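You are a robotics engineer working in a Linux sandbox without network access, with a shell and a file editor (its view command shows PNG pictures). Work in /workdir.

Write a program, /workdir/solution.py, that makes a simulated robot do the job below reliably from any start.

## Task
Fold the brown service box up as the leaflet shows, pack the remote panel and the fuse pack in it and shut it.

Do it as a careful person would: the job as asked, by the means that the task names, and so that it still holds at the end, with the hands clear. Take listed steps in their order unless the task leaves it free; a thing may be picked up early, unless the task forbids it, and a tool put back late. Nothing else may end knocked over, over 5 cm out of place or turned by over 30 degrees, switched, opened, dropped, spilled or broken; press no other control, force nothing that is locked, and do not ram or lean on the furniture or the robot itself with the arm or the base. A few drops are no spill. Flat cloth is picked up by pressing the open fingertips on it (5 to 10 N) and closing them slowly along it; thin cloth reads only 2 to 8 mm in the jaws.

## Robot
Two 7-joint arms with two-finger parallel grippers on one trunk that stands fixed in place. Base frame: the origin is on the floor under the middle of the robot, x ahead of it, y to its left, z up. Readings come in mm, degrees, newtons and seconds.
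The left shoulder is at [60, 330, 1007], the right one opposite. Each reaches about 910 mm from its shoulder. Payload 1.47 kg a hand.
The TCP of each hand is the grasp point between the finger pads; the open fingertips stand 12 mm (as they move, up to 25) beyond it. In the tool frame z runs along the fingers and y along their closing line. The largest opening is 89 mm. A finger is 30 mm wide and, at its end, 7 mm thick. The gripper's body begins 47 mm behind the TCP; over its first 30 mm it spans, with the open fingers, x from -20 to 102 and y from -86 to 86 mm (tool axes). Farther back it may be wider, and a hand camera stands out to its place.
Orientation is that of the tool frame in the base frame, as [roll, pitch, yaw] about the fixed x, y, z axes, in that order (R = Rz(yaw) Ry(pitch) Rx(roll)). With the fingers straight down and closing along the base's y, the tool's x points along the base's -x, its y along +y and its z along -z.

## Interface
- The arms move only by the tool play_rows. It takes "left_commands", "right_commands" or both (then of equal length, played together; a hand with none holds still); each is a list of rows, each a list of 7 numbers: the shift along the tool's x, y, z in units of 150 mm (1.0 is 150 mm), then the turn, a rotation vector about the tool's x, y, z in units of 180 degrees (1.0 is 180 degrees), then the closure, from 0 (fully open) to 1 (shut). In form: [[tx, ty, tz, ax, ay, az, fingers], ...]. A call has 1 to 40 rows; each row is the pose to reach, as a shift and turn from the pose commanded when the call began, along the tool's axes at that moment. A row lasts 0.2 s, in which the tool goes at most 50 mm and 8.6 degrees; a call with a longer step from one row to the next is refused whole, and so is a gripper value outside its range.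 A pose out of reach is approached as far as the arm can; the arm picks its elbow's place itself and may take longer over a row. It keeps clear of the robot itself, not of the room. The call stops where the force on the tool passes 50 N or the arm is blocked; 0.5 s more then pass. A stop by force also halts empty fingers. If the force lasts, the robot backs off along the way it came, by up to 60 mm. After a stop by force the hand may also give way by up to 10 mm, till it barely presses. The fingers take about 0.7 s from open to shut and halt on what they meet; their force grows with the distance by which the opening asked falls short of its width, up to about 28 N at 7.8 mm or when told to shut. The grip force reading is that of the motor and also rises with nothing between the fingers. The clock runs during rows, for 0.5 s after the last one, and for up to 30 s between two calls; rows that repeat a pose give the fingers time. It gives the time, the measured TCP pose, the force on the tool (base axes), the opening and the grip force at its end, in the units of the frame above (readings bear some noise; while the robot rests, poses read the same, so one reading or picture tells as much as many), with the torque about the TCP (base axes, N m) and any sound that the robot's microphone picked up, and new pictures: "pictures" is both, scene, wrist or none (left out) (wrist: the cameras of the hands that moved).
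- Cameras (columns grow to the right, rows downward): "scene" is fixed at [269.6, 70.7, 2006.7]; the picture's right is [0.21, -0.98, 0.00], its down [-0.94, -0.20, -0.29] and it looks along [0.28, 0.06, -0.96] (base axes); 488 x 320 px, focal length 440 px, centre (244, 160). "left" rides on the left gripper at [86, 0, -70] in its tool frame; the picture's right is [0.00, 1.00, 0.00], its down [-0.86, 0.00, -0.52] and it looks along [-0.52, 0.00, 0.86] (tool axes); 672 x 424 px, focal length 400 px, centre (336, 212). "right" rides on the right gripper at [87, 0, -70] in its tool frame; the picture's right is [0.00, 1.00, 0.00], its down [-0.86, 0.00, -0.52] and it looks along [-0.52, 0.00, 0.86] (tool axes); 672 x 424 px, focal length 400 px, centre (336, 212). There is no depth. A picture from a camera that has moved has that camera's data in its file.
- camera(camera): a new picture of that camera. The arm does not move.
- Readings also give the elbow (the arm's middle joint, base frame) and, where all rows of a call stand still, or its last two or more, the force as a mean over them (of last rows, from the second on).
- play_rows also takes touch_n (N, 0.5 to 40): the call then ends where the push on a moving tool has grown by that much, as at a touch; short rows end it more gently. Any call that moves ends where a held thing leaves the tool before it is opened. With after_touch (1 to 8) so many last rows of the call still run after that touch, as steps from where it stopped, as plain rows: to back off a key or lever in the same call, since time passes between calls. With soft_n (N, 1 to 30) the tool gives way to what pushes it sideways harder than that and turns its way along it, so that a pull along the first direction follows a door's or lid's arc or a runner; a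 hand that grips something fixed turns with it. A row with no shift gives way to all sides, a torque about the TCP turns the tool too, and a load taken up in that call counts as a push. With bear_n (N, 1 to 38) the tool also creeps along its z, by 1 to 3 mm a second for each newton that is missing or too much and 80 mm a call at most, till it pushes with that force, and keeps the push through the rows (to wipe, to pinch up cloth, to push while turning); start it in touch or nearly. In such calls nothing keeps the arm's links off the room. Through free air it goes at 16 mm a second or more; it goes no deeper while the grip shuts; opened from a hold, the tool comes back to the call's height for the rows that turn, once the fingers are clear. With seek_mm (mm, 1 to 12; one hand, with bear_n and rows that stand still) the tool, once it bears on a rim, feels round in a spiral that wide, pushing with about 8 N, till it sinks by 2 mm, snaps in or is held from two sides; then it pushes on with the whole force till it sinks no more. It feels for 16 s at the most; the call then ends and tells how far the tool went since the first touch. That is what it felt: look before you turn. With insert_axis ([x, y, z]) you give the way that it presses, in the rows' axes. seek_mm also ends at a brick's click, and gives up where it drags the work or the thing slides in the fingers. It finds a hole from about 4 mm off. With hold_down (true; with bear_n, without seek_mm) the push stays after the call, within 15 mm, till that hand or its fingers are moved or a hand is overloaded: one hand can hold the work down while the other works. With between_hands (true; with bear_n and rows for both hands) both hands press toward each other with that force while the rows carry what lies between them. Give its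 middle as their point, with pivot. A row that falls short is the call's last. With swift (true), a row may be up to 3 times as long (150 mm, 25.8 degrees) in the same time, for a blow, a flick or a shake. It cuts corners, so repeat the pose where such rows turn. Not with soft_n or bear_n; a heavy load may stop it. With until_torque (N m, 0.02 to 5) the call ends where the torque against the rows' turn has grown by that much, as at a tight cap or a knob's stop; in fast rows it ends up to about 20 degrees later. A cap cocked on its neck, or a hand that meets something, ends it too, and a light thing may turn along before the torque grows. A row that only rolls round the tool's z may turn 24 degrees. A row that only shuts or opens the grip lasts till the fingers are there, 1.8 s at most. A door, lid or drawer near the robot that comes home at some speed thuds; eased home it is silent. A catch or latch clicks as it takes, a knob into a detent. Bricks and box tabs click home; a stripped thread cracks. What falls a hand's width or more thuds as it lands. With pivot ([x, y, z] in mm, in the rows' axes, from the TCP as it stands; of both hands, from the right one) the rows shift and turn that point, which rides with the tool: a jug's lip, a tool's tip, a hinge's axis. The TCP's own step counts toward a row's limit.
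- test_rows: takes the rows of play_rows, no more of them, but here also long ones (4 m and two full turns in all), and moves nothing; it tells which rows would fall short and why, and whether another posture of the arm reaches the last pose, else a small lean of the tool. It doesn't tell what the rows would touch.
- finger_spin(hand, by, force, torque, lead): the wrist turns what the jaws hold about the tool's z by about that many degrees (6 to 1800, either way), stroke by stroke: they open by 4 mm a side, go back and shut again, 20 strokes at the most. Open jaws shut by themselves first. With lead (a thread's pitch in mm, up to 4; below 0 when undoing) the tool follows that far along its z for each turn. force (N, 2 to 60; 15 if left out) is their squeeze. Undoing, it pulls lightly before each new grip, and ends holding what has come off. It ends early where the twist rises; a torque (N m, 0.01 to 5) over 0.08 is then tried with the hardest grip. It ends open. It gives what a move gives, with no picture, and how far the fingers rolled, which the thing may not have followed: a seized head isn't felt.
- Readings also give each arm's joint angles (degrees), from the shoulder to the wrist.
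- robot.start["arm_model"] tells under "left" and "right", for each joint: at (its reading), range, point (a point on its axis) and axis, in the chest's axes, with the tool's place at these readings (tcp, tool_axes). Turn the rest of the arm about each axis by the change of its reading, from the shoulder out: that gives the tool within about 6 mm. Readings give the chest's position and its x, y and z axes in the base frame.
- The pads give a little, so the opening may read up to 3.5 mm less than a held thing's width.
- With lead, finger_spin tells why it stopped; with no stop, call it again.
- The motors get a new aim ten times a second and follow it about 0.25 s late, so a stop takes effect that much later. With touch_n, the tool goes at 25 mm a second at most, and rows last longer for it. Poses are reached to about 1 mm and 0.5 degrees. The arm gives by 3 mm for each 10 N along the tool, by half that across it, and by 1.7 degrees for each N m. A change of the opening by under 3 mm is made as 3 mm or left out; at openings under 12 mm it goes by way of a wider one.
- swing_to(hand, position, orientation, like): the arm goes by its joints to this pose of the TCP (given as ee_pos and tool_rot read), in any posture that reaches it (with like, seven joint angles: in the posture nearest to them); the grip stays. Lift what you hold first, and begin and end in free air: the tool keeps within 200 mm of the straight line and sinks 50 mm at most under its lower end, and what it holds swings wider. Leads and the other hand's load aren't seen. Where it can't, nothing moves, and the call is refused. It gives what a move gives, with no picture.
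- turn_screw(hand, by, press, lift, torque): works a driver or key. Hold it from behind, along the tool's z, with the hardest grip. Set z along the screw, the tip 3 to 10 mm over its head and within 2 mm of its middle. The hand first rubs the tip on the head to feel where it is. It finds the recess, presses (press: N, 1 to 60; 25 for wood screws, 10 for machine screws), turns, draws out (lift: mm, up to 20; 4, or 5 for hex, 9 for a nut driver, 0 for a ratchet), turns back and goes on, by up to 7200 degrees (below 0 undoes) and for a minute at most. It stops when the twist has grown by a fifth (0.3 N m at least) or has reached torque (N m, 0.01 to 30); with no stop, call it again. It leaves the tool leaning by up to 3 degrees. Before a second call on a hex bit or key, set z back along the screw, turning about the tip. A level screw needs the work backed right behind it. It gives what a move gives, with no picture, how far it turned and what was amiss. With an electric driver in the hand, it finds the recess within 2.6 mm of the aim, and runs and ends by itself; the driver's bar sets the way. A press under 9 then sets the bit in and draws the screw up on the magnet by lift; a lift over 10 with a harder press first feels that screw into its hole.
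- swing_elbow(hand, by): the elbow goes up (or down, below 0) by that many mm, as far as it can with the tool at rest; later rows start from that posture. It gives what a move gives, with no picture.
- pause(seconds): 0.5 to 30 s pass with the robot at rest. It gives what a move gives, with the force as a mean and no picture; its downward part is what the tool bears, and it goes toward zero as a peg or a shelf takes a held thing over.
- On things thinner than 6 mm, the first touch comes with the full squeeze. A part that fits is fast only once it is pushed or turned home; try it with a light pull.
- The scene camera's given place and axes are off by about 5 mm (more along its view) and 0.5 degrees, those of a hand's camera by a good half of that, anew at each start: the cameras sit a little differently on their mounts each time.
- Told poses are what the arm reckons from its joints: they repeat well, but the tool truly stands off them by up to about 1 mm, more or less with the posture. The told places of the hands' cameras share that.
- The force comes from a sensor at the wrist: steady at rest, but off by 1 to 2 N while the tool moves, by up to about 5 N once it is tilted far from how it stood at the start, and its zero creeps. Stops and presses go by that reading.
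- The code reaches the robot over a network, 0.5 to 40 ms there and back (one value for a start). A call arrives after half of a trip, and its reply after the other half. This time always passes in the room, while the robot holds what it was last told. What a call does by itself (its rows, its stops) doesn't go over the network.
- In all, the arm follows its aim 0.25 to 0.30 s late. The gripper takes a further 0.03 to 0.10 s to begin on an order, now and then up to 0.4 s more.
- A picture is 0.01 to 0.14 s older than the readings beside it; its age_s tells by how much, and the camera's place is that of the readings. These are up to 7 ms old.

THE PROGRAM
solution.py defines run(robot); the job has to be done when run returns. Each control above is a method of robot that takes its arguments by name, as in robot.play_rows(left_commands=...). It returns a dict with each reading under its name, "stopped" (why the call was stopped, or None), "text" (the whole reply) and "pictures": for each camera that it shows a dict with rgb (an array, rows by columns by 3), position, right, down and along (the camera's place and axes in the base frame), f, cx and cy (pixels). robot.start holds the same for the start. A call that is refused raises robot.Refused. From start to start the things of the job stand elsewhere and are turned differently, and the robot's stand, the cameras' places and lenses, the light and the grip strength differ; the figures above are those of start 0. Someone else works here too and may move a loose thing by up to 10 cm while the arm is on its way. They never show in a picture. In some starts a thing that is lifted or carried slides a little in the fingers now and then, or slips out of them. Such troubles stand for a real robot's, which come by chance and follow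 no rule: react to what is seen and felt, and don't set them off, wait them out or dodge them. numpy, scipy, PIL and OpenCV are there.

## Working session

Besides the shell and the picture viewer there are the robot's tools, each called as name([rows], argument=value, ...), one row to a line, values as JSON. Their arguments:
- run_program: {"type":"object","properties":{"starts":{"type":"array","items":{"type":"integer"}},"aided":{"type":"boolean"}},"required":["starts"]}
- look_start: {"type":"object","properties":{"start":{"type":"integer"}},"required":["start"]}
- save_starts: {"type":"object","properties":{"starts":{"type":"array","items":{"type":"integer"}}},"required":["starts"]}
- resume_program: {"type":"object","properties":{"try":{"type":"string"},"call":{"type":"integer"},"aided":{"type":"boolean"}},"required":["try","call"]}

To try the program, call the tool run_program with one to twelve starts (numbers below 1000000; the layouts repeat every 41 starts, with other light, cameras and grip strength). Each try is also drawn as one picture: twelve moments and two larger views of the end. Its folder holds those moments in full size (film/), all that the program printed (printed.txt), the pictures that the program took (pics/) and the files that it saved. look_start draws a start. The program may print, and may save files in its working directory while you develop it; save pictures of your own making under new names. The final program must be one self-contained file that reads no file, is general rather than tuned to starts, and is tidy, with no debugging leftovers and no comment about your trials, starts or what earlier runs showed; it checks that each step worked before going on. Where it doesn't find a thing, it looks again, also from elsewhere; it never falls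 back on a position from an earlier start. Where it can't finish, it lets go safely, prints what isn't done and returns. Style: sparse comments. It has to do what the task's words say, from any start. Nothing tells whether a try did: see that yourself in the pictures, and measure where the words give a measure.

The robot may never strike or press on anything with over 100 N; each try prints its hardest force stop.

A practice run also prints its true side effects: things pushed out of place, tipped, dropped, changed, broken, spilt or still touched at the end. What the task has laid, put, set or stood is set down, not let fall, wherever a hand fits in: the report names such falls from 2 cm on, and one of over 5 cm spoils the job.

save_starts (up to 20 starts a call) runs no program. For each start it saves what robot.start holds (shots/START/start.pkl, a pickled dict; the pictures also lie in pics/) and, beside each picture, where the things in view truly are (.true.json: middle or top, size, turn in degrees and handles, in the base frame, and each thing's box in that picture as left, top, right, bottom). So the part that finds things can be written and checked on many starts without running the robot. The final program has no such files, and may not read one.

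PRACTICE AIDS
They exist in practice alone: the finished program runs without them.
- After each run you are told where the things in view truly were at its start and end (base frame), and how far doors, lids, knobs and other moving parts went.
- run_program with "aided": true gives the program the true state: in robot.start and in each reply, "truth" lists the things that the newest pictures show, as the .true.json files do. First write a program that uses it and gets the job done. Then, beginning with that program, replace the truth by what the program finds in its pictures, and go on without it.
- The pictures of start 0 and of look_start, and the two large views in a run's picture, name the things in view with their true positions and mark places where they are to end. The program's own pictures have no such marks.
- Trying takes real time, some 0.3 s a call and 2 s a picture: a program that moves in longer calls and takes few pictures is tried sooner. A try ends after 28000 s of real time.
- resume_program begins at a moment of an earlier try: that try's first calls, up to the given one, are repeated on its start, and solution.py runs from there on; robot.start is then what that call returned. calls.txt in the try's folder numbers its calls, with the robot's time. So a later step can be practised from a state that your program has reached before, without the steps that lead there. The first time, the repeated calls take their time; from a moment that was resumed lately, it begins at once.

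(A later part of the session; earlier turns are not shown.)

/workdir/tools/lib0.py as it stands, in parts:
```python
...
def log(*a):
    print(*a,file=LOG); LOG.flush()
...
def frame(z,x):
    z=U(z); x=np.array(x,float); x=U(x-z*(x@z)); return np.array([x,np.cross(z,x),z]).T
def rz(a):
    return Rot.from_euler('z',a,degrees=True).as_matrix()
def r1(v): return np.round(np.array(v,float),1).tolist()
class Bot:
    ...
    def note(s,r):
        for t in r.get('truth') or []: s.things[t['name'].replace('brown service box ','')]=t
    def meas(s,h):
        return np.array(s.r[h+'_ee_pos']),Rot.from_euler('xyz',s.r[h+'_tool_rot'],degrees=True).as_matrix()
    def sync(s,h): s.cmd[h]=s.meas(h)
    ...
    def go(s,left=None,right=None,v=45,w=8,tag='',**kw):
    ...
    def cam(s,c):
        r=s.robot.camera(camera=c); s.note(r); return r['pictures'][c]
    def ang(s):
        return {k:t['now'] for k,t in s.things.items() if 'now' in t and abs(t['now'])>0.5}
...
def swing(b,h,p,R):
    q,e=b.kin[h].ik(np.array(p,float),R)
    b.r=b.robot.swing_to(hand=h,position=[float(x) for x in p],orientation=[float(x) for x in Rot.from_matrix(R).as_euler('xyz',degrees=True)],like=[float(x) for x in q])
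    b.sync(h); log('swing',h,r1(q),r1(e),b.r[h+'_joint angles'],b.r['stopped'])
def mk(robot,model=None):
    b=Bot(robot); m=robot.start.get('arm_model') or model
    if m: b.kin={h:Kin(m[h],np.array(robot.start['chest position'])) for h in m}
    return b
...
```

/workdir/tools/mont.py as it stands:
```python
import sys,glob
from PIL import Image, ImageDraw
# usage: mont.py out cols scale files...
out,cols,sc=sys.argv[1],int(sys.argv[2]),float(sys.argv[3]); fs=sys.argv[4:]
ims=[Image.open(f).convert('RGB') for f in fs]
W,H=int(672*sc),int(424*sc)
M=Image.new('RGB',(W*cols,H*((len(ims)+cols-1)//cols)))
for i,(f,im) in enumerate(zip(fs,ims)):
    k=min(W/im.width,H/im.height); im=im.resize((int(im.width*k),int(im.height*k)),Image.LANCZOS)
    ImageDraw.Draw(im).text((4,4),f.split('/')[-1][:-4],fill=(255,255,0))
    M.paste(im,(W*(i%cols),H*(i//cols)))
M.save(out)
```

```bash
cd /workdir; R=$(tools/last); cut -c1-220 $R/log.txt | tail -n +5
```

```text
hold r t 12.6 err [-0.6, 0.2, -7.6] 0.6 F [-7.0, -7.0, 21.8] w 0.0  
 l t 13.7 err [0.3, 0.5, 0.7] 0.2 F [-0.3, -0.3, 0.4] w 44.4  
table l t 15.7 err [-0.3, 0.1, 5.5] 0.2 F [-0.1, -0.2, 0.6] w 44.4 stopped in row 8 (left hand): the force on th 
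[-139.72444874  -20.00669359    0.59373352]
edge l t 20.5 err [1.7, 0.2, 1.8] 0.6 F [1.8, -0.3, 3.3] w 44.8  
[-126.97533934  -20.18503054    2.82780196]
arc l t 21.5 err [1.8, -0.0, 2.6] 0.7 F [2.4, 0.4, 3.8] w 44.8  
[-123.5, -20.0, 3.4] {} [-5.8, -5.6, 21.1] [453.0, 128.0, 741.0]
arc l t 22.6 err [-0.3, 0.1, -0.7] 0.2 F [0.1, 0.0, 0.5] w 44.4  
[-121.1, -20.0, 3.6] {} [-5.6, -5.5, 20.8] [453.0, 128.0, 741.0]
arc l t 23.6 err [0.1, -0.3, -0.3] 0.2 F [-0.4, -0.1, 0.4] w 44.4  
[-120.9, -19.7, 7.6] {} [-5.2, -5.3, 20.5] [453.0, 128.0, 741.0]
arc l t 24.5 err [0.6, 0.6, 0.1] 0.3 F [-0.2, -0.1, 0.2] w 44.4  
[-120.5, -20.6, 11.6] {} [-5.1, -5.1, 20.3] [453.0, 128.0, 741.0]
arc l t 25.5 err [0.3, 0.2, 0.4] 0.3 F [0.0, -0.2, 0.3] w 44.4  
[-118.9, -20.2, 15.4] {} [-5.4, -6.1, 21.0] [453.0, 128.0, 741.0]
arc l t 26.9 err [-0.2, 0.3, -0.1] 0.2 F [0.1, -0.3, 0.2] w 44.4  
[-114.7, -20.3, 21.5] {} [-5.5, -5.9, 21.1] [453.0, 128.0, 741.0]
arc l t 28.2 err [0.2, 0.7, -0.0] 0.3 F [0.1, -0.2, 0.3] w 44.4  
[-110.2, -20.6, 27.6] {} [-5.2, -5.7, 20.9] [453.0, 128.0, 741.0]
arc l t 29.8 err [-0.1, -0.4, -0.7] 0.2 F [-0.1, -0.1, 0.3] w 44.4  
[-103.8, -19.5, 32.1] {} [-4.8, -5.4, 20.6] [453.0, 128.0, 741.0]
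arc l t 31.3 err [-0.2, -0.0, -0.0] 0.2 F [0.2, -0.2, 0.2] w 44.4  
[-96.6, -19.9, 37.0] {} [-4.7, -5.2, 20.5] [453.0, 129.0, 741.0]
arc l t 33.3 err [0.1, 0.4, -0.6] 0.3 F [0.1, -0.3, 0.3] w 44.4  
[-85.0, -20.3, 40.6] {} [-4.7, -4.5, 21.7] [453.0, 129.0, 741.0]
arc l t 35.3 err [-0.0, 0.5, -0.8] 0.2 F [0.0, -0.4, 0.3] w 44.4  
[-72.0, -20.4, 41.8] {} [-4.7, -4.3, 21.8] [453.0, 129.0, 741.0]
off l t 38.5 err [-0.1, 0.1, -0.4] 0.2 F [-0.1, -0.3, 0.3] w 44.4  
{}
off l t 40.2 err [-0.1, 0.2, -0.3] 0.2 F [-0.1, -0.3, 0.4] w 44.4  
{}
off l t 42.0 err [-0.1, 0.2, -0.3] 0.2 F [-0.2, -0.2, 0.4] w 44.4  
{}
```

```bash
cd /workdir
cat > /tmp/e.py <<'EOF'
def run(robot):
    b=mk(robot)
    t=b.things['brown service box']; O=np.array([*t['centre'][:2],740.]); B=rz(t['yaw'])
    swing(b,'right',[480,-200,950],frame(D,[1,0,0]))
    swing(b,'left',[480,250,950],frame(D,[1,0,0]))
    def P(x,y,z,R,g=1,tip=25): return (O+B@np.array([x,y,z],float)-R[:,2]*tip,R,g)
    V=B@frame(D,[-1,0,0])
    b.go(right=[P(0,50,100,V,0,12.4),P(0,50,7,V,0,12.4)])
    b.go(right=[P(0,50,7,V,0,12.4)]*4,bear_n=8,hold_down=True,tag='press')
    p,R=b.cmd['right']; b.go(right=[(p+B@[30,0,0],R,0)],v=6,bear_n=8,tag='drag')
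    b.go(right=[P(30,50,60,V,0,12.4)]); b.cam('scene')
    t=b.things['brown service box']; O=np.array([*t['centre'][:2],740.]); B=rz(t['yaw']); log(O,t['yaw'])
    H=B@frame([0,-.5,-1],[-1,0,0]); 
    def W(a): return B@frame([-np.sin(np.radians(a)),0,-np.cos(np.radians(a))],[-1,0,0])
    off=np.array([15,0,25])
    def Q(x,y,z,R): return (O+B@np.array([x,y,z],float)-R@off,R,1)
    def at(): p,R=b.meas('left'); return B.T@(p+R@off-O)
    b.go(right=[P(-20,60,100,H),P(-20,60,8,H)],left=[Q(140,-30,100,W(30)),Q(140,-30,10,W(30))],tag='pre')
    b.go(right=[(*b.cmd['right'],1)]*6,bear_n=15,hold_down=True,insert_axis=list(map(float,H.T@D)),tag='hold')
    b.go(left=[Q(140,-30,-12,W(30)),Q(126,-30,-12,W(30))],v=5,touch_n=3,tag='under')
    log(b.r['left_joint angles'])
    b.cam('scene')
    def arc(a,r=41):
        t=np.radians(a); n=np.array([np.sin(t),-np.cos(t)])*1.4
        tilt=float(np.interp(a,[0,60,180],[30,15,15]))
        return Q(81.5+r*np.cos(t)+n[0],-30,1.4+r*np.sin(t)+n[1],W(tilt))
    last=-10
    for top in (20,45,90,120,150):
        for a in [x for x in (-5,0,5,10,20,30,45,60,75,90,105,120,135,150) if x>last and x<=top]:
            b.go(left=[arc(a)],v=4,tag='#')
            F=B.T@b.r['left_force']; log(a,r1(at()),r1(F),b.ang(),b.things['brown service box']['centre'])
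        last=top
        if top>20:
            back=max(top-60,0)
            for a in range(top-15,back-1,-15):
                b.go(left=[arc(a)],v=4,tag='#')
                F=B.T@b.r['left_force']; log('back',a,r1(F),b.ang())
            b.go(left=[arc(a) for a in range(back,top,10)],v=8,tag='#') if top<150 else None
    b.go(left=[Q(160,-30,60,W(15))])
    for k in range(3):
        b.note(robot.pause(seconds=10));log(b.ang())
    b.cam('scene');b.cam('right');b.cam('left')
EOF
cat tools/lib0.py /tmp/e.py > solution.py
```

```text
(no output)
```

run_program(starts=[36], aided=true)

```text
start 36: the program ran to its end; ended at 96 s after 50 calls; force stops 0; side effects: service box is still touched; picture: runs/012_start36/film.png
truly, at the start (base frame, mm): brown service box middle [452.0, 127.0, 741.0], turned 177.0 degrees; remote panel middle [647.0, -295.0, 751.0], turned -159.0 degrees; brown service box inside top [452.0, 125.0, 743.0], turned 177.0 degrees; fuse pack middle [499.0, -296.0, 752.0], turned -73.0 degrees; brown service box lid flap middle [437.0, -176.0, 741.0], turned to 0.0 degrees (shut 90.0, open 0.0); brown service box front wall middle [457.0, 233.0, 741.0], turned to -0.0 degrees (shut 90.0, open 0.0); brown service box right side middle [346.0, 132.0, 741.0], turned to -0.0 degrees (shut 90.0, open 0.0); brown service box wall top middle [459.0, 261.0, 741.0], turned to -0.0 degrees (shut 90.0, open 0.0); brown service box left side middle [558.0, 122.0, 741.0], turned to -0.0 degrees (shut 90.0, open 0.0); brown service box right front ear middle [351.0, 240.0, 741.0], turned to -0.0 degrees (shut 90.0, open 0.0); brown service box back wall middle [447.0, 21.0, 741.0], turned to -0.0 degrees (shut 90.0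, open 0.0); brown service box inner wall middle [460.0, 289.0, 741.0], turned to 0.0 degrees (shut 90.0, open 0.0); brown service box left front ear middle [563.0, 229.0, 741.0], turned to -0.0 degrees (shut 90.0, open 0.0); brown service box right back ear middle [341.0, 27.0, 741.0], turned to 0.0 degrees (shut 90.0, open 0.0); brown service box left lid wing middle [537.0, -88.0, 741.0], turned to 0.0 degrees (shut 90.0, open 0.0); brown service box left back ear middle [553.0, 16.0, 741.0], turned to 0.0 degrees (shut 90.0, open 0.0)
truly, at the end (base frame, mm): brown service box middle [458.0, 130.0, 741.0], turned 175.0 degrees; remote panel middle [647.0, -295.0, 751.0], turned -159.0 degrees; brown service box inside top [458.0, 128.0, 743.0], turned 175.0 degrees; fuse pack middle [499.0, -296.0, 752.0], turned -73.0 degrees; brown service box back wall middle [449.0, 24.0, 741.0], turned to 0.0 degrees (shut 90.0, open 0.0); brown service box left back ear middle [554.0, 15.0, 742.0], turned to 1.3 degrees (shut 90.0, open 0.0); brown service box right back ear middle [359.0, 32.0, 764.0], turned to -1.1 degrees (shut 90.0, open 0.0); brown service box right side middle [368.0, 137.0, 765.0], turned to 70.5 degrees (shut 90.0, open 0.0); brown service box left side middle [564.0, 120.0, 741.0], turned to 0.0 degrees (shut 90.0, open 0.0); brown service box lid middle [440.0, -77.0, 741.0], turned to -0.0 degrees (shut 90.0, open 0.0); brown service box right front ear middle [377.0, 245.0, 764.0], turned to -1.1 degrees (shut 90.0, open 0.0); brown service box left lid wing middle [535.0, -88.0, 742.0], turned to 0.0 degrees (shut 90.0, open 0.0); brown service box right lid wing middle [344.0, -72.0, 742.0], turned to 0.0 degrees (shut 90.0, open 0.0);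 brown service box front wall middle [467.0, 236.0, 742.0], turned to -0.0 degrees (shut 90.0, open 0.0); brown service box left front ear middle [573.0, 228.0, 742.0], turned to -0.0 degrees (shut 90.0, open 0.0); brown service box wall top middle [470.0, 263.0, 741.0], turned to 0.0 degrees (shut 90.0, open 0.0)
truly, parts that move: brown service box lid flap turns from 90 (shut) to 0 (open) degrees: 0 at the start, 0 to 0 on the way, 0 at the end; brown service box front wall turns from 90 (shut) to 0 (open) degrees: -0 at the start, -0 to -0 on the way, -0 at the end; brown service box right side turns from 90 (shut) to 0 (open) degrees: -0 at the start, -0 to 138.3 on the way, 70.5 at the end; brown service box wall top turns from 90 (shut) to 0 (open) degrees: -0 at the start, -0 to -0 on the way, 0 at the end; brown service box left side turns from 90 (shut) to 0 (open) degrees: -0 at the start, -0 to -0 on the way, 0 at the end; brown service box right front ear turns from 90 (shut) to 0 (open) degrees: -0 at the start, -6.3 to -0 on the way, -1.1 at the end; brown service box back wall turns from 90 (shut) to 0 (open) degrees: -0 at the start, -0 to 5 on the way, 0 at the end; brown service box inner wall turns from 90 (shut) to 0 (open) degrees: 0 at the start, 0 to 0 on the way, -0 at the end
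```

```bash
cd /workdir; R=$(tools/last); cut -c1-220 $R/log.txt | tail -n +3 | grep -v "^#";  python3 tools/mont.py /tmp/a.png 3 .8 $(ls $R/pics/*.png | tail -3)
```

```text
 r t 10.5 err [-0.8, 0.8, 1.4] 0.2 F [0.5, 0.3, 0.6] w 88.8  
press r t 11.9 err [-1.3, 0.7, -4.6] 0.2 F [-3.2, -3.2, 8.9] w 89.2  
drag r t 13.6 err [5.3, 0.6, -0.2] 0.5 F [4.5, -0.1, 7.5] w 89.7  
 r t 14.7 err [-4.9, -0.8, -5.0] 0.4 F [0.1, -0.1, 0.0] w 88.8  
[452. 127. 740.] 177.0
pre l t 17.7 err [0.6, -0.0, 0.3] 0.3 F [-0.2, -0.3, 0.5] w 0.0  
pre r t 17.7 err [-4.5, -0.4, -4.1] 0.3 F [0.1, -0.3, 3.7] w 0.0  
hold r t 19.5 err [-4.6, -0.4, -5.3] 0.1 F [-4.1, -4.8, 15.1] w 0.0  
under l t 21.6 err [0.4, 0.4, 0.2] 0.3 F [-0.1, 0.1, 0.4] w 0.0  
[6.8, 0.5, 28.7, 164.2, -123.5, 19.2, 153.8]
-5 [124.2, -31.1, -5.0] [3.4, -0.0, -0.8] {'right side': 5.0} [453.0, 128.0, 741.0]
0 [123.8, -30.9, -0.8] [2.5, -0.4, -2.0] {'right side': 9.0} [453.0, 128.0, 742.0]
5 [123.4, -31.0, 2.5] [3.0, -0.6, -2.6] {'right side': 10.2, 'back wall': 1.0, 'left back ear': 0.9} [454.0, 128.0, 743.0]
10 [123.4, -30.9, 6.3] [2.7, -0.9, -2.9] {'right side': 11.3, 'back wall': 2.2, 'right back ear': 1.4, 'left back ear': 2.1} [454.0, 128.0, 745.0]
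20 [122.5, -31.0, 13.0] [3.2, -0.8, -3.1] {'right side': 14.1, 'back wall': 4.4, 'right back ear': 3.3, 'left back ear': 4.1} [455.0, 129.0, 748.0]
30 [120.3, -31.9, 18.0] [6.2, -2.5, -2.5] {'right side': 19.0, 'back wall': 5.0, 'right back ear': 3.7, 'left back ear': 4.7} [456.0, 129.0, 749.0]
45 [113.4, -31.8, 27.2] [4.1, -2.0, -2.2] {'right side': 37.6, 'back wall': 2.4, 'right back ear': 1.3, 'left back ear': 2.3} [457.0, 129.0, 745.0]
back 30 [2.2, -0.6, 0.6] {'right side': 29.6, 'right back ear': 1.3, 'left back ear': 1.4}
back 15 [0.8, -0.1, 0.6] {'right side': 18.4, 'right back ear': 1.3, 'left back ear': 1.4}
back 0 [-0.0, 0.1, 0.5] {'right side': 15.9, 'right back ear': 1.3, 'left back ear': 1.4}
60 [104.9, -31.2, 35.2] [4.8, -0.7, -0.1] {'right side': 52.7, 'right back ear': 1.3, 'left back ear': 1.4} [458.0, 130.0, 741.0]
75 [94.4, -30.8, 40.7] [4.4, 0.1, 1.1] {'right side': 66.7, 'right back ear': 1.3, 'left back ear': 1.4} [458.0, 130.0, 741.0]
90 [83.9, -30.4, 42.3] [4.5, 1.0, 0.2] {'right side': 79.5, 'right back ear': 1.3, 'left back ear': 1.4} [458.0, 130.0, 741.0]
back 75 [1.4, -0.2, 0.4] {'right side': 67.8, 'right back ear': 1.3, 'left back ear': 1.4}
back 60 [1.4, 0.5, 0.4] {'right side': 55.3, 'right back ear': 1.3, 'left back ear': 1.4}
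back 45 [0.7, 0.1, 0.4] {'right side': 42.1, 'right back ear': 1.3, 'left back ear': 1.4}
back 30 [0.2, 0.0, 0.7] {'right side': 37.9, 'right back ear': 1.3, 'left back ear': 1.4}
105 [73.0, -30.0, 41.5] [4.0, 1.4, 0.8] {'right side': 94.4, 'right back ear': 1.3, 'left back ear': 1.4} [458.0, 130.0, 741.0]
120 [62.9, -29.6, 39.0] [3.4, 0.5, 2.4] {'right side': 109.3, 'right back ear': 1.3, 'left back ear': 1.4} [458.0, 130.0, 741.0]
back 105 [2.1, 0.2, 0.3] {'right side': 94.6, 'right back ear': 1.3, 'left back ear': 1.4}
back 90 [1.3, 0.1, -0.2] {'right side': 81.8, 'right back ear': 1.3, 'left back ear': 1.4}
back 75 [1.0, 0.6, 0.0] {'right side': 68.1, 'right back ear': 1.3, 'left back ear': 1.4}
back 60 [0.1, -0.1, 0.4] {'right side': 55.4, 'right back ear': 1.3, 'left back ear': 1.4}
135 [53.6, -29.6, 33.3] [2.9, 0.8, 3.1] {'right side': 125.1, 'right back ear': 1.0, 'left back ear': 1.4} [458.0, 130.0, 741.0]
150 [46.6, -29.6, 27.3] [4.5, 0.3, 8.2] {'right side': 138.3, 'right front ear': -6.3, 'right back ear': -6.3, 'left back ear': 1.4} [458.0, 130.0, 741.0]
back 135 [1.7, -0.2, 2.9] {'right side': 125.5, 'right front ear': -1.1, 'right back ear': -1.1, 'left back ear': 1.4}
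back 120 [1.9, 0.4, 0.1] {'right side': 110.3, 'right front ear': -1.1, 'right back ear': -1.1, 'left back ear': 1.4}
back 105 [1.0, 0.3, 0.6] {'right side': 95.7, 'right front ear': -1.1, 'right back ear': -1.1, 'left back ear': 1.4}
back 90 [0.3, 0.0, 0.5] {'right side': 81.0, 'right front ear': -1.1, 'right back ear': -1.1, 'left back ear': 1.4}
 l t 64.6 err [0.3, 0.4, -0.8] 0.3 F [0.2, -0.3, 0.3] w 0.0  
{'right side': 70.5, 'right front ear': -1.1, 'right back ear': -1.1, 'left back ear': 1.3}
{'right side': 70.5, 'right front ear': -1.1, 'right back ear': -1.1, 'left back ear': 1.3}
{'right side': 70.5, 'right front ear': -1.1, 'right back ear': -1.1, 'left back ear': 1.3}
```

```bash
cd /workdir
cat > /tmp/e.py <<'EOF'
def run(robot):
    b=mk(robot)
    swing(b,'left',[480,250,950],frame(D,[1,0,0]))
    def box():
        t=b.things['brown service box']; return np.array([*t['centre'][:2],740.]),rz(t['yaw']),t['yaw']
    for name,R,g,tip,n,v in (('closed5',frame(D,[1,0,0]),1,25,4,3),('closed20',frame(D,[1,0,0]),1,25,20,3),('pitch',frame([.7,0,-1],[1,0,0]),1,33,8,3),('roll',frame([0,-.8,-1],[1,0,0]),1,31,8,3),('open',frame(D,[1,0,0]),0,12.4,8,2)):
        O,B,y=box(); c=O+B@[0,55,0]
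        P=lambda z:(c+[0,0,z]-R[:,2]*tip,R,g)
        b.go(left=[P(60)]*4,tag='#'); b.sync('left'); b.go(left=[P(8)],tag='#')
        b.go(left=[P(8)]*5,bear_n=n,hold_down=True,insert_axis=list(map(float,R.T@D)),tag='#')
        p,R1=b.cmd['left']; b.go(left=[(p+[0,25,0],R1,g)],v=v,bear_n=n,insert_axis=list(map(float,R.T@D)),tag='#')
        F=b.r['left_force']; p,R1=b.cmd['left']; b.go(left=[(p+[0,0,50],R1,g)],tag='#'); b.sync('left')
        print(name,F,r1(box()[0]-O),box()[2]-y)
EOF
cat tools/lib0.py /tmp/e.py > solution.py
```

```text
(no output)
```

run_program(starts=[0], aided=true)

```text
start 0: the program ran to its end; ended at 44 s after 26 calls; force stops 0; side effects: none; picture: runs/013_start0/film.png
truly, at the start (base frame, mm): brown service box middle [672.0, 291.0, 741.0], turned -3.0 degrees; remote panel middle [628.0, -204.0, 751.0], turned -92.0 degrees; brown service box inside top [672.0, 293.0, 743.0], turned -3.0 degrees; fuse pack middle [709.0, -59.0, 752.0], turned 168.0 degrees
truly, at the end (base frame, mm): brown service box middle [673.0, 294.0, 742.0], turned -3.0 degrees; remote panel middle [628.0, -204.0, 751.0], turned -92.0 degrees; brown service box inside top [673.0, 296.0, 743.0], turned -3.0 degrees; fuse pack middle [709.0, -59.0, 752.0], turned 168.0 degrees; brown service box back wall middle [678.0, 400.0, 742.0], turned to 0.0 degrees (shut 90.0, open 0.0); brown service box left back ear middle [572.0, 405.0, 742.0], turned to 0.0 degrees (shut 90.0, open 0.0); brown service box right back ear middle [784.0, 395.0, 742.0], turned to 0.0 degrees (shut 90.0, open 0.0); brown service box lid middle [683.0, 501.0, 742.0], turned to -0.0 degrees (shut 90.0, open 0.0); brown service box left side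 middle [567.0, 299.0, 742.0], turned to 0.0 degrees (shut 90.0, open 0.0); brown service box right side middle [779.0, 289.0, 742.0], turned to 0.0 degrees (shut 90.0, open 0.0); brown service box left lid wing middle [587.0, 509.0, 742.0], turned to 0.0 degrees (shut 90.0, open 0.0); brown service box right lid wing middle [779.0, 500.0, 742.0], turned to 0.0 degrees (shut 90.0, open 0.0); brown service box front wall middle [668.0, 188.0, 742.0], turned to 0.0 degrees (shut 90.0, open 0.0); brown service box wall top middle [667.0, 160.0, 742.0], turned to -0.0 degrees (shut 90.0, open 0.0); brown service box left front ear middle [562.0, 192.0, 742.0], turned to 0.0 degrees (shut 90.0, open 0.0); brown service box right front ear middle [774.0, 182.0, 742.0], turned to 0.0 degrees (shut 90.0, open 0.0)
truly, parts that move: brown service box left side turns from 90 (shut) to 0 (open) degrees: -0 at the start, -0 to -0 on the way, 0 at the end; brown service box left front ear turns from 90 (shut) to 0 (open) degrees: -0 at the start, -0 to -0 on the way, 0 at the end; brown service box left back ear turns from 90 (shut) to 0 (open) degrees: 0 at the start, 0 to 0 on the way, 0 at the end; brown service box front wall turns from 90 (shut) to 0 (open) degrees: -0 at the start, -0 to -0 on the way, 0 at the end; brown service box wall top turns from 90 (shut) to 0 (open) degrees: -0 at the start, -0 to -0 on the way, -0 at the end; brown service box inner wall turns from 90 (shut) to 0 (open) degrees: 0 at the start, 0 to 0 on the way, 0 at the end; brown service box back wall turns from 90 (shut) to 0 (open) degrees: -0 at the start, -0 to -0 on the way, 0 at the end; brown service box left lid wing turns from 90 (shut) to 0 (open) degrees: 0 at the start, 0 to 0 on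 the way, 0 at the end
closed5 [-0.2, -2.4, 3.2] [0.0, 0.0, 0.0] 0.0
closed20 [-1.8, -10.9, 19.4] [1.0, 0.0, 0.0] 0.0
pitch [0.0, -4.6, 7.2] [0.0, 0.0, 0.0] 0.0
roll [-1.7, -3.6, 8.3] [0.0, 3.0, 0.0] 0.0
open [-0.3, -5.2, 7.7] [0.0, 0.0, 0.0] 0.0
```

```bash
cd /workdir
mkdir -p src; cat > src/core.py <<'EOF'
"""Fold the service box as its leaflet shows, pack the remote panel and the fuse pack, shut it."""
from collections import namedtuple

import cv2
import numpy as np
from scipy.spatial.transform import Rotation

TABLE = 740.0
DOWN = np.array([0.0, 0.0, -1.0])
HANDS = ("left", "right")
JAW = 89.0
CAMERA_AT = np.array([86.0, 0.0, -70.0])

Pose = namedtuple("Pose", "p R gap")


class Failed(Exception):
    """A step did not work and could not be put right."""


def unit(v):
    v = np.asarray(v, float)
    return v / np.linalg.norm(v)


def sin(degrees):
    return np.sin(np.radians(degrees))


def cos(degrees):
    return np.cos(np.radians(degrees))


def wrap(degrees, period=360.0):
    return (degrees + period / 2) % period - period / 2


def heading(v):
    return float(np.degrees(np.arctan2(v[1], v[0])))


def level(degrees):
    return np.array([cos(degrees), sin(degrees), 0.0])


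def turn(rotvec):
    return Rotation.from_rotvec(rotvec).as_matrix()


def rotvec(R):
    return Rotation.from_matrix(R).as_rotvec()


def axes(z, x):
    """Tool axes with the fingers along z and the camera as nearly as possible towards x."""
    z = unit(z)
    x = unit(np.asarray(x, float) - z * np.dot(x, z))
    return np.column_stack([x, np.cross(z, x), z])


def tip_length(gap):
    return float(np.interp(gap, [0, 22, 44, 67, 89], [25.0, 25.0, 23.5, 19.5, 12.4]))


def lean_and_spin(R):
    axis = np.cross(DOWN, R[:, 2])
    size = np.linalg.norm(axis)
    lean = axis * np.arctan2(size, -R[2, 2]) / max(size, 1e-9)
    return lean, heading(turn(-lean) @ R[:, 0])


def between(a, b, t):
    """A pose on the way from a to b; the camera never swings through the robot's side, where the wrist ends."""
    (lean_a, spin_a), (lean_b, spin_b) = lean_and_spin(a.R), lean_and_spin(b.R)
    R = turn(lean_a + t * (lean_b - lean_a)) @ axes(DOWN, level(spin_a + t * (spin_b - spin_a)))
    return Pose(a.p + t * (b.p - a.p), R, a.gap + t * (b.gap - a.gap))


class Frame:
    """A place on the table. With side -1 the y axis is mirrored."""

    def __init__(self, origin, yaw, side=1):
        self.origin = np.array([origin[0], origin[1], TABLE])
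        self.yaw, self.side = yaw, side
        self.M = np.column_stack([level(yaw), side * level(yaw + 90), -DOWN])

    def point(self, q):
        return self.origin + np.asarray(q, float) @ self.M.T

    def vector(self, v):
        return np.asarray(v, float) @ self.M.T

    def local(self, p):
        return (np.asarray(p, float) - self.origin) @ self.M

    def tip(self, q, z=DOWN, x=(1, 0, 0), gap=0.0):
        """The tool pose that puts the middle between the fingertips at q."""
        R = axes(self.vector(z), self.vector(x))
        return Pose(self.point(q) - R[:, 2] * tip_length(gap), R, gap)


class Chain:
    """An arm's joints, used to choose a posture with the elbow up and the wrist in mid range."""

    REST = np.radians([25, 5, 0, 110, 0, 70, 0])
    PULL = np.array([0.2, 0.3, 1.0, 0.2, 0.5, 0.2, 0.3])

    def __init__(self, model, chest):
        self.at = np.radians(model["at"])
        self.range = np.radians(model["range"])
        self.points = np.array(model["point"]) + chest
        self.axes = [unit(a) for a in model["axis"]]
        self.tcp = np.array(model["tcp"]) + chest
        self.tool = np.array(model["tool_axes"]).T
        self.shoulder = self.points[0]

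    def forward(self, q):
        R, shift, joint_axes, joint_points = np.eye(3), np.zeros(3), [], []
        for axis, point, angle in zip(self.axes, self.points, q - self.at):
            joint_axes.append(R @ axis)
            joint_points.append(R @ point + shift)
            step = turn(axis * angle)
            shift = shift + R @ (point - step @ point)
            R = R @ step
        return R @ self.tcp + shift, R @ self.tool, np.array(joint_axes), np.array(joint_points)

    def posture(self, pose):
        q = self.REST.copy()
        for i in range(80):
            p, R, joint_axes, joint_points = self.forward(q)
            error = np.r_[(pose.p - p) / 300, rotvec(pose.R @ R.T)]
            J = np.vstack([np.cross(joint_axes, p - joint_points).T / 300, joint_axes.T])
            inverse = J.T @ np.linalg.inv(J @ J.T + 1e-3 * np.eye(6))
            step = inverse @ error
            if i < 65:
                step += 0.5 * (np.eye(7) - inverse @ J) @ (self.PULL * (self.REST - q))
            step *= min(1.0, 0.3 / (np.abs(step).max() + 1e-9))
            q = np.clip(q + step, self.range[:, 0] + 0.05, self.range[:, 1] - 0.05)
        return np.degrees(q)


class Arms:
    """Moves the hands through poses in the base frame and keeps track of what was commanded."""

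    def __init__(self, robot):
        self.robot = robot
        self.reply = robot.start
        chest = np.array(robot.start["chest position"])
        self.chain = {h: Chain(robot.start["arm_model"][h], chest) for h in HANDS}
        self.aim = {h: self.measured(h) for h in HANDS}

    def measured(self, hand):
        R = Rotation.from_euler("xyz", self.reply[hand + "_tool_rot"], degrees=True).as_matrix()
        return Pose(np.array(self.reply[hand + "_ee_pos"]), R, self.width(hand))

    def width(self, hand):
        return float(np.clip(self.reply[hand + "_grip_width"], 0, JAW))

    def force(self, hand):
        return np.array(self.reply[hand + "_force"])

    def fingertip(self, hand):
        pose = self.measured(hand)
        return pose.p + pose.R[:, 2] * tip_length(pose.gap)

    def settle(self, hand):
        self.aim[hand] = self.measured(hand)._replace(gap=self.aim[hand].gap)

    def shifted(self, hand, by, gap=None):
        pose = self.aim[hand]
        return Pose(pose.p + by, pose.R, pose.gap if gap is None else gap)

    def steps(self, ways, speed):
        """Cuts the ways into rows; the hands reach their n-th poses together."""
        last = {h: self.aim[h] for h in ways}
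        rows = {h: [] for h in ways}
        for i in range(max(map(len, ways.values()))):
            goal = {h: way[min(i, len(way) - 1)] for h, way in ways.items()}
            count = 1
            for h in ways:
                (lean_a, spin_a), (lean_b, spin_b) = lean_and_spin(last[h].R), lean_and_spin(goal[h].R)
                angle = np.degrees(np.linalg.norm(lean_b - lean_a)) + abs(spin_b - spin_a)
                count = max(count, np.linalg.norm(goal[h].p - last[h].p) / speed, angle / 8,
                            abs(goal[h].gap - last[h].gap) / 24)
            count = int(np.ceil(count - 1e-6))
            for h in ways:
                rows[h] += [between(last[h], goal[h], k / count) for k in range(1, count + 1)]
            last = goal
        return rows

    def move(self, ways, speed=40.0, **options):
        """Returns why the move stopped, or None."""
        rows = self.steps(ways, speed)
        for first in range(0, max(map(len, rows.values())), 40):
            commands = {}
            for h, poses in rows.items():
                p, R, _ = self.aim[h]
                commands[h + "_commands"] = [
                    [*map(float, R.T @ (q.p - p) / 150), *map(float, rotvec(R.T @ q.R) / np.pi),
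                     float(np.clip(1 - q.gap / JAW, 0, 1))] for q in poses[first:first + 40]]
            self.reply = self.robot.play_rows(**commands, **options)
            for h, poses in rows.items():
                self.aim[h] = poses[first:first + 40][-1]
                off = np.linalg.norm(self.measured(h).p - self.aim[h].p)
                twist = np.degrees(np.linalg.norm(rotvec(self.measured(h).R.T @ self.aim[h].R)))
                if self.reply["stopped"] or off > 1.6 + 0.35 * np.linalg.norm(self.force(h)) or twist > 2:
                    self.settle(h)
            if self.reply["stopped"]:
                return self.reply["stopped"]
        return None

    def go(self, hand, *way, **options):
        return self.move({hand: way}, **options)

    def miss(self, hand, pose):
        return float(np.linalg.norm(self.measured(hand).p - pose.p))

    def swing(self, hand, pose):
        orientation = Rotation.from_matrix(pose.R).as_euler("xyz", degrees=True)
        self.reply = self.robot.swing_to(hand=hand, position=pose.p.tolist(), orientation=orientation.tolist(),
                                         like=self.chain[hand].posture(pose).tolist())
        self.settle(hand)

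    def press(self, hand, newtons):
        """Bears straight down and keeps that push while the other hand works."""
        pose = self.aim[hand]
        self.go(hand, *[pose] * 5, bear_n=newtons, hold_down=True, insert_axis=(pose.R.T @ DOWN).tolist())
        self.aim[hand] = self.shifted(hand, self.measured(hand).p - pose.p + DOWN * 0.25 * newtons)

    def picture(self, camera):
        return self.robot.camera(camera=camera)["pictures"][camera]
EOF
cat > /tmp/e.py <<'EOF'
def run(robot):
    a=Arms(robot)
    R=axes([.517,0,-.856],[1,0,0])
    for h,y in (('left',330),('right',-200)):
        a.swing(h,Pose(np.array([580,y,1230.])-R@CAMERA_AT,R,JAW))
    for c in ('left','right','scene'): a.picture(c)
EOF
cat src/core.py /tmp/e.py > solution.py
```

```text
(no output)
```

run_program(starts=[0,2,10,35])

```text
start 0: the program ran to its end; ended at 6 s after 5 calls; force stops 0; side effects: none; picture: runs/014_start0/film.png
truly, at the start (base frame, mm): brown service box middle [672.0, 291.0, 741.0], turned -3.0 degrees; remote panel middle [628.0, -204.0, 751.0], turned -92.0 degrees; brown service box inside top [672.0, 293.0, 743.0], turned -3.0 degrees; fuse pack middle [709.0, -59.0, 752.0], turned 168.0 degrees
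truly, at the end (base frame, mm): brown service box middle [672.0, 291.0, 741.0], turned -3.0 degrees; remote panel middle [628.0, -204.0, 751.0], turned -92.0 degrees; brown service box inside top [672.0, 293.0, 743.0], turned -3.0 degrees; fuse pack middle [709.0, -59.0, 752.0], turned 168.0 degrees; brown service box left side middle [566.0, 296.0, 741.0], turned to -0.0 degrees (shut 90.0, open 0.0); brown service box left back ear middle [572.0, 402.0, 741.0], turned to 0.0 degrees (shut 90.0, open 0.0); brown service box left front ear middle [561.0, 189.0, 741.0], turned to -0.0 degrees (shut 90.0, open 0.0); brown service box back wall middle [678.0, 397.0, 741.0], turned to -0.0 degrees (shut 90.0, open 0.0); brown service box left lid wing middle [587.0, 506.0, 741.0], turned to 0.0 degrees (shut 90.0, open 0.0); brown service box front wall middle [667.0, 185.0, 741.0], turned to -0.0 degrees (shut 90.0, open 0.0); brown service box wall top middle [666.0, 157.0, 741.0], turned to -0.0 degrees (shut 90.0, open 0.0); brown service box lid middle [683.0, 498.0, 741.0], turned to 0.0 degrees (shut 90.0, open 0.0)
truly, parts that move: brown service box left side turns from 90 (shut) to 0 (open) degrees: -0 at the start, -0 to -0 on the way, -0 at the end; brown service box left back ear turns from 90 (shut) to 0 (open) degrees: 0 at the start, 0 to 0 on the way, 0 at the end; brown service box left front ear turns from 90 (shut) to 0 (open) degrees: -0 at the start, -0 to -0 on the way, -0 at the end; brown service box back wall turns from 90 (shut) to 0 (open) degrees: -0 at the start, -0 to -0 on the way, -0 at the end; brown service box left lid wing turns from 90 (shut) to 0 (open) degrees: 0 at the start, 0 to 0 on the way, 0 at the end; brown service box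 front wall turns from 90 (shut) to 0 (open) degrees: -0 at the start, -0 to -0 on the way, -0 at the end; brown service box wall top turns from 90 (shut) to 0 (open) degrees: -0 at the start, -0 to -0 on the way, -0 at the end; brown service box lid turns from 90 (shut) to 0 (open) degrees: 0 at the start, 0 to 0 on the way, 0 at the end

start 2: the program ran to its end; ended at 8 s after 5 calls; force stops 0; side effects: none; picture: runs/014_start2/film.png
truly, at the start (base frame, mm): brown service box middle [571.0, 145.0, 741.0], turned 124.0 degrees; remote panel middle [496.0, -325.0, 751.0], turned -48.0 degrees; brown service box inside top [570.0, 144.0, 743.0], turned 124.0 degrees; fuse pack middle [651.0, -345.0, 752.0], turned 171.0 degrees; brown service box back wall middle [483.0, 86.0, 741.0], turned to -0.0 degrees (shut 90.0, open 0.0); brown service box right back ear middle [425.0, 174.0, 741.0], turned to 0.0 degrees (shut 90.0, open 0.0); brown service box lid middle [399.0, 30.0, 741.0], turned to -0.0 degrees (shut 90.0, open 0.0); brown service box right lid wing middle [343.0, 108.0, 741.0], turned to 0.0 degrees (shut 90.0, open 0.0); brown service box right side middle [512.0, 233.0, 741.0], turned to 0.0 degrees (shut 90.0, open 0.0); brown service box left back ear middle [542.0, -2.0, 741.0], turned to 0.0 degrees (shut 90.0, open 0.0); brown service box left lid wing middle [449.0, -52.0, 741.0], turned to 0.0 degrees (shut 90.0, open 0.0); brown service box lid flap middle [319.0, -24.0, 741.0], turned to -0.0 degrees (shut 90.0, open 0.0); brown service box left side middle [630.0, 56.0, 741.0], turned to -0.0 degrees (shut 90.0, open 0.0); brown service box front wall middle [660.0, 204.0, 741.0], turned to -0.0 degrees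 (shut 90.0, open 0.0); brown service box right front ear middle [602.0, 292.0, 741.0], turned to -0.0 degrees (shut 90.0, open 0.0); brown service box wall top middle [683.0, 219.0, 741.0], turned to -0.0 degrees (shut 90.0, open 0.0)
truly, at the end (base frame, mm): brown service box middle [571.0, 145.0, 741.0], turned 124.0 degrees; remote panel middle [496.0, -325.0, 751.0], turned -48.0 degrees; brown service box inside top [570.0, 144.0, 743.0], turned 124.0 degrees; fuse pack middle [651.0, -345.0, 752.0], turned 171.0 degrees; brown service box right front ear middle [602.0, 292.0, 741.0], turned to -0.0 degrees (shut 90.0, open 0.0); brown service box right side middle [512.0, 233.0, 741.0], turned to 0.0 degrees (shut 90.0, open 0.0); brown service box front wall middle [660.0, 204.0, 741.0], turned to -0.0 degrees (shut 90.0, open 0.0); brown service box left lid wing middle [449.0, -52.0, 741.0], turned to 0.0 degrees (shut 90.0, open 0.0); brown service box wall top middle [683.0, 219.0, 741.0], turned to -0.0 degrees (shut 90.0, open 0.0); brown service box inner wall middle [706.0, 234.0, 741.0], turned to -0.0 degrees (shut 90.0, open 0.0); brown service box right back ear middle [425.0, 174.0, 741.0], turned to 0.0 degrees (shut 90.0, open 0.0); brown service box left back ear middle [542.0, -2.0, 741.0], turned to 0.0 degrees (shut 90.0, open 0.0)
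truly, parts that move: brown service box back wall turns from 90 (shut) to 0 (open) degrees: -0 at the start, -0 to -0 on the way, -0 at the end; brown service box right back ear turns from 90 (shut) to 0 (open) degrees: 0 at the start, 0 to 0 on the way, 0 at the end; brown service box lid turns from 90 (shut) to 0 (open) degrees: -0 at the start, -0 to -0 on the way, -0 at the end; brown service box right lid wing turns from 90 (shut) to 0 (open) degrees: 0 at the start, 0 to 0 on the way, 0 at the end; brown service box right side turns from 90 (shut) to 0 (open) degrees: 0 at the start, 0 to 0 on the way, 0 at the end; brown service box left back ear turns from 90 (shut) to 0 (open) degrees: 0 at the start, 0 to 0 on the way, 0 at the end; brown service box left lid wing turns from 90 (shut) to 0 (open) degrees: 0 at the start, 0 to 0 on the way, 0 at the end; brown service box lid flap turns from 90 (shut) to 0 (open) degrees: -0 at the start, -0 to -0 on the way, -0 at the end

start 10: the program ran to its end; ended at 8 s after 5 calls; force stops 0; side effects: none; picture: runs/014_start10/film.png
truly, at the start (base frame, mm): brown service box middle [496.0, 208.0, 741.0], turned 14.0 degrees; remote panel middle [544.0, -89.0, 751.0], turned 30.0 degrees; brown service box inside top [495.0, 209.0, 743.0], turned 14.0 degrees; fuse pack middle [684.0, -92.0, 752.0], turned -42.0 degrees; brown service box back wall middle [469.0, 311.0, 741.0], turned to -0.0 degrees (shut 90.0, open 0.0); brown service box left back ear middle [367.0, 284.0, 741.0], turned to 0.0 degrees (shut 90.0, open 0.0); brown service box left side middle [393.0, 181.0, 741.0], turned to 0.0 degrees (shut 90.0, open 0.0); brown service box right back ear middle [572.0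, 337.0, 741.0], turned to 0.0 degrees (shut 90.0, open 0.0); brown service box right side middle [599.0, 234.0, 741.0], turned to -0.0 degrees (shut 90.0, open 0.0); brown service box lid middle [444.0, 409.0, 741.0], turned to 0.0 degrees (shut 90.0, open 0.0); brown service box left lid wing middle [350.0, 388.0, 741.0], turned to 0.0 degrees (shut 90.0, open 0.0); brown service box inner wall middle [536.0, 51.0, 741.0], turned to 0.0 degrees (shut 90.0, open 0.0); brown service box front wall middle [522.0, 105.0, 741.0], turned to -0.0 degrees (shut 90.0, open 0.0); brown service box right lid wing middle [536.0, 436.0, 741.0], turned to 0.0 degrees (shut 90.0, open 0.0); brown service box left front ear middle [420.0, 77.0, 741.0], turned to -0.0 degrees (shut 90.0, open 0.0); brown service box wall top middle [529.0, 78.0, 741.0], turned to -0.0 degrees (shut 90.0, open 0.0)
truly, at the end (base frame, mm): brown service box middle [496.0, 208.0, 741.0], turned 14.0 degrees; remote panel middle [544.0, -89.0, 751.0], turned 30.0 degrees; brown service box inside top [495.0, 209.0, 743.0], turned 14.0 degrees; fuse pack middle [684.0, -92.0, 752.0], turned -42.0 degrees; brown service box right back ear middle [572.0, 337.0, 741.0], turned to 0.0 degrees (shut 90.0, open 0.0); brown service box back wall middle [469.0, 311.0, 741.0], turned to -0.0 degrees (shut 90.0, open 0.0); brown service box right lid wing middle [536.0, 436.0, 741.0], turned to 0.0 degrees (shut 90.0, open 0.0); brown service box right side middle [599.0, 234.0, 741.0], turned to -0.0 degrees (shut 90.0, open 0.0); brown service box lid middle [444.0, 409.0, 741.0], turned to 0.0 degrees (shut 90.0, open 0.0); brown service box left back ear middle [367.0, 284.0, 741.0], turned to 0.0 degrees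 (shut 90.0, open 0.0); brown service box left lid wing middle [350.0, 388.0, 741.0], turned to 0.0 degrees (shut 90.0, open 0.0); box leaflet middle [859.0, 276.0, 873.0], turned -105.0 degrees; brown service box lid flap middle [420.0, 502.0, 741.0], turned to 0.0 degrees (shut 90.0, open 0.0); brown service box left side middle [393.0, 181.0, 741.0], turned to 0.0 degrees (shut 90.0, open 0.0); brown service box right front ear middle [625.0, 130.0, 741.0], turned to -0.0 degrees (shut 90.0, open 0.0); brown service box front wall middle [522.0, 105.0, 741.0], turned to -0.0 degrees (shut 90.0, open 0.0)
truly, parts that move: brown service box back wall turns from 90 (shut) to 0 (open) degrees: -0 at the start, -0 to -0 on the way, -0 at the end; brown service box left back ear turns from 90 (shut) to 0 (open) degrees: 0 at the start, 0 to 0 on the way, 0 at the end; brown service box left side turns from 90 (shut) to 0 (open) degrees: 0 at the start, 0 to 0 on the way, 0 at the end; brown service box right back ear turns from 90 (shut) to 0 (open) degrees: 0 at the start, 0 to 0 on the way, 0 at the end; brown service box right side turns from 90 (shut) to 0 (open) degrees: -0 at the start, -0 to -0 on the way, -0 at the end; brown service box lid turns from 90 (shut) to 0 (open) degrees: 0 at the start, 0 to 0 on the way, 0 at the end; brown service box left lid wing turns from 90 (shut) to 0 (open) degrees: 0 at the start, 0 to 0 on the way, 0 at the end; brown service box inner wall turns from 90 (shut) to 0 (open) degrees: 0 at the start, 0 to 0 on the way, 0 at the end

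start 35: the program ran to its end; ended at 8 s after 5 calls; force stops 0; side effects: none; picture: runs/014_start35/film.png
truly, at the start (base frame, mm): brown service box middle [626.0, 433.0, 741.0], turned -1.0 degrees; remote panel middle [701.0, 93.0, 751.0], turned 150.0 degrees; brown service box inside top [626.0, 435.0, 743.0], turned -1.0 degrees; fuse pack middle [569.0, -14.0, 752.0], turned -133.0 degrees; brown service box left front ear middle [518.0, 328.0, 741.0], turned to -0.0 degrees (shut 90.0, open 0.0); brown service box left side middle [520.0, 435.0, 741.0], turned to -0.0 degrees (shut 90.0, open 0.0); brown service box front wall middle [624.0, 327.0, 741.0], turned to -0.0 degrees (shut 90.0, open 0.0); brown service box wall top middle [624.0, 299.0, 741.0], turned to -0.0 degrees (shut 90.0, open 0.0); brown service box left back ear middle [522.0, 541.0, 741.0], turned to 0.0 degrees (shut 90.0, open 0.0); brown service box inner wall middle [623.0, 272.0, 741.0], turned to 0.0 degrees (shut 90.0, open 0.0); brown service box back wall middle [628.0, 540.0, 741.0], turned to -0.0 degrees (shut 90.0, open 0.0); brown service box right front ear middle [730.0, 324.0, 741.0], turned to -0.0 degrees (shut 90.0, open 0.0); brown service box left lid wing middle [533.0, 645.0, 741.0], turned to 0.0 degrees (shut 90.0, open 0.0); brown service box right side middle [732.0, 432.0, 741.0], turned to -0.0 degrees (shut 90.0, open 0.0)
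truly, at the end (base frame, mm): brown service box middle [626.0, 433.0, 741.0], turned -1.0 degrees; remote panel middle [701.0, 93.0, 751.0], turned 150.0 degrees; brown service box inside top [626.0, 435.0, 743.0], turned -1.0 degrees; fuse pack middle [569.0, -14.0, 752.0], turned -133.0 degrees; brown service box left front ear middle [518.0, 328.0, 741.0], turned to -0.0 degrees (shut 90.0, open 0.0); brown service box front wall middle [624.0, 327.0, 741.0], turned to -0.0 degrees (shut 90.0, open 0.0); brown service box wall top middle [624.0, 299.0, 741.0], turned to -0.0 degrees (shut 90.0, open 0.0); brown service box inner wall middle [623.0, 272.0, 741.0], turned to 0.0 degrees (shut 90.0, open 0.0); brown service box left side middle [520.0, 435.0, 741.0], turned to -0.0 degrees (shut 90.0, open 0.0); brown service box right front ear middle [730.0, 324.0, 741.0], turned to -0.0 degrees (shut 90.0, open 0.0); brown service box left back ear middle [522.0, 541.0, 741.0], turned to 0.0 degrees (shut 90.0, open 0.0); brown service box right side middle [732.0, 432.0, 741.0], turned to -0.0 degrees (shut 90.0, open 0.0); brown service box back wall middle [628.0, 540.0, 741.0], turned to -0.0 degrees (shut 90.0, open 0.0)
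truly, parts that move: brown service box left front ear turns from 90 (shut) to 0 (open) degrees: -0 at the start, -0 to -0 on the way, -0 at the end; brown service box left side turns from 90 (shut) to 0 (open) degrees: -0 at the start, -0 to -0 on the way, -0 at the end; brown service box front wall turns from 90 (shut) to 0 (open) degrees: -0 at the start, -0 to -0 on the way, -0 at the end; brown service box wall top turns from 90 (shut) to 0 (open) degrees: -0 at the start, -0 to -0 on the way, -0 at the end; brown service box left back ear turns from 90 (shut) to 0 (open) degrees: 0 at the start, 0 to 0 on the way, 0 at the end; brown service box inner wall turns from 90 (shut) to 0 (open) degrees: 0 at the start, 0 to 0 on the way, 0 at the end; brown service box back wall turns from 90 (shut) to 0 (open) degrees: -0 at the start, -0 to -0 on the way, -0 at the end; brown service box right front ear turns from 90 (shut) to 0 (open) degrees: -0 at the start, -0 to -0 on the way, -0 at the end
```

```bash
cd /workdir; F=""; for i in 4 3 2 1; do R=$(tools/last $i); F="$F $(ls $R/pics/*.png | tail -3 | grep -v scene)"; done; echo $F; python3 tools/mont.py /tmp/a.png 4 .72 $F
```

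```text
/workdir/runs/014_start0/pics/004_left.png /workdir/runs/014_start0/pics/005_right.png /workdir/runs/014_start10/pics/004_left.png /workdir/runs/014_start10/pics/005_right.png /workdir/runs/014_start2/pics/004_left.png /workdir/runs/014_start2/pics/005_right.png /workdir/runs/014_start35/pics/004_left.png /workdir/runs/014_start35/pics/005_right.png
```

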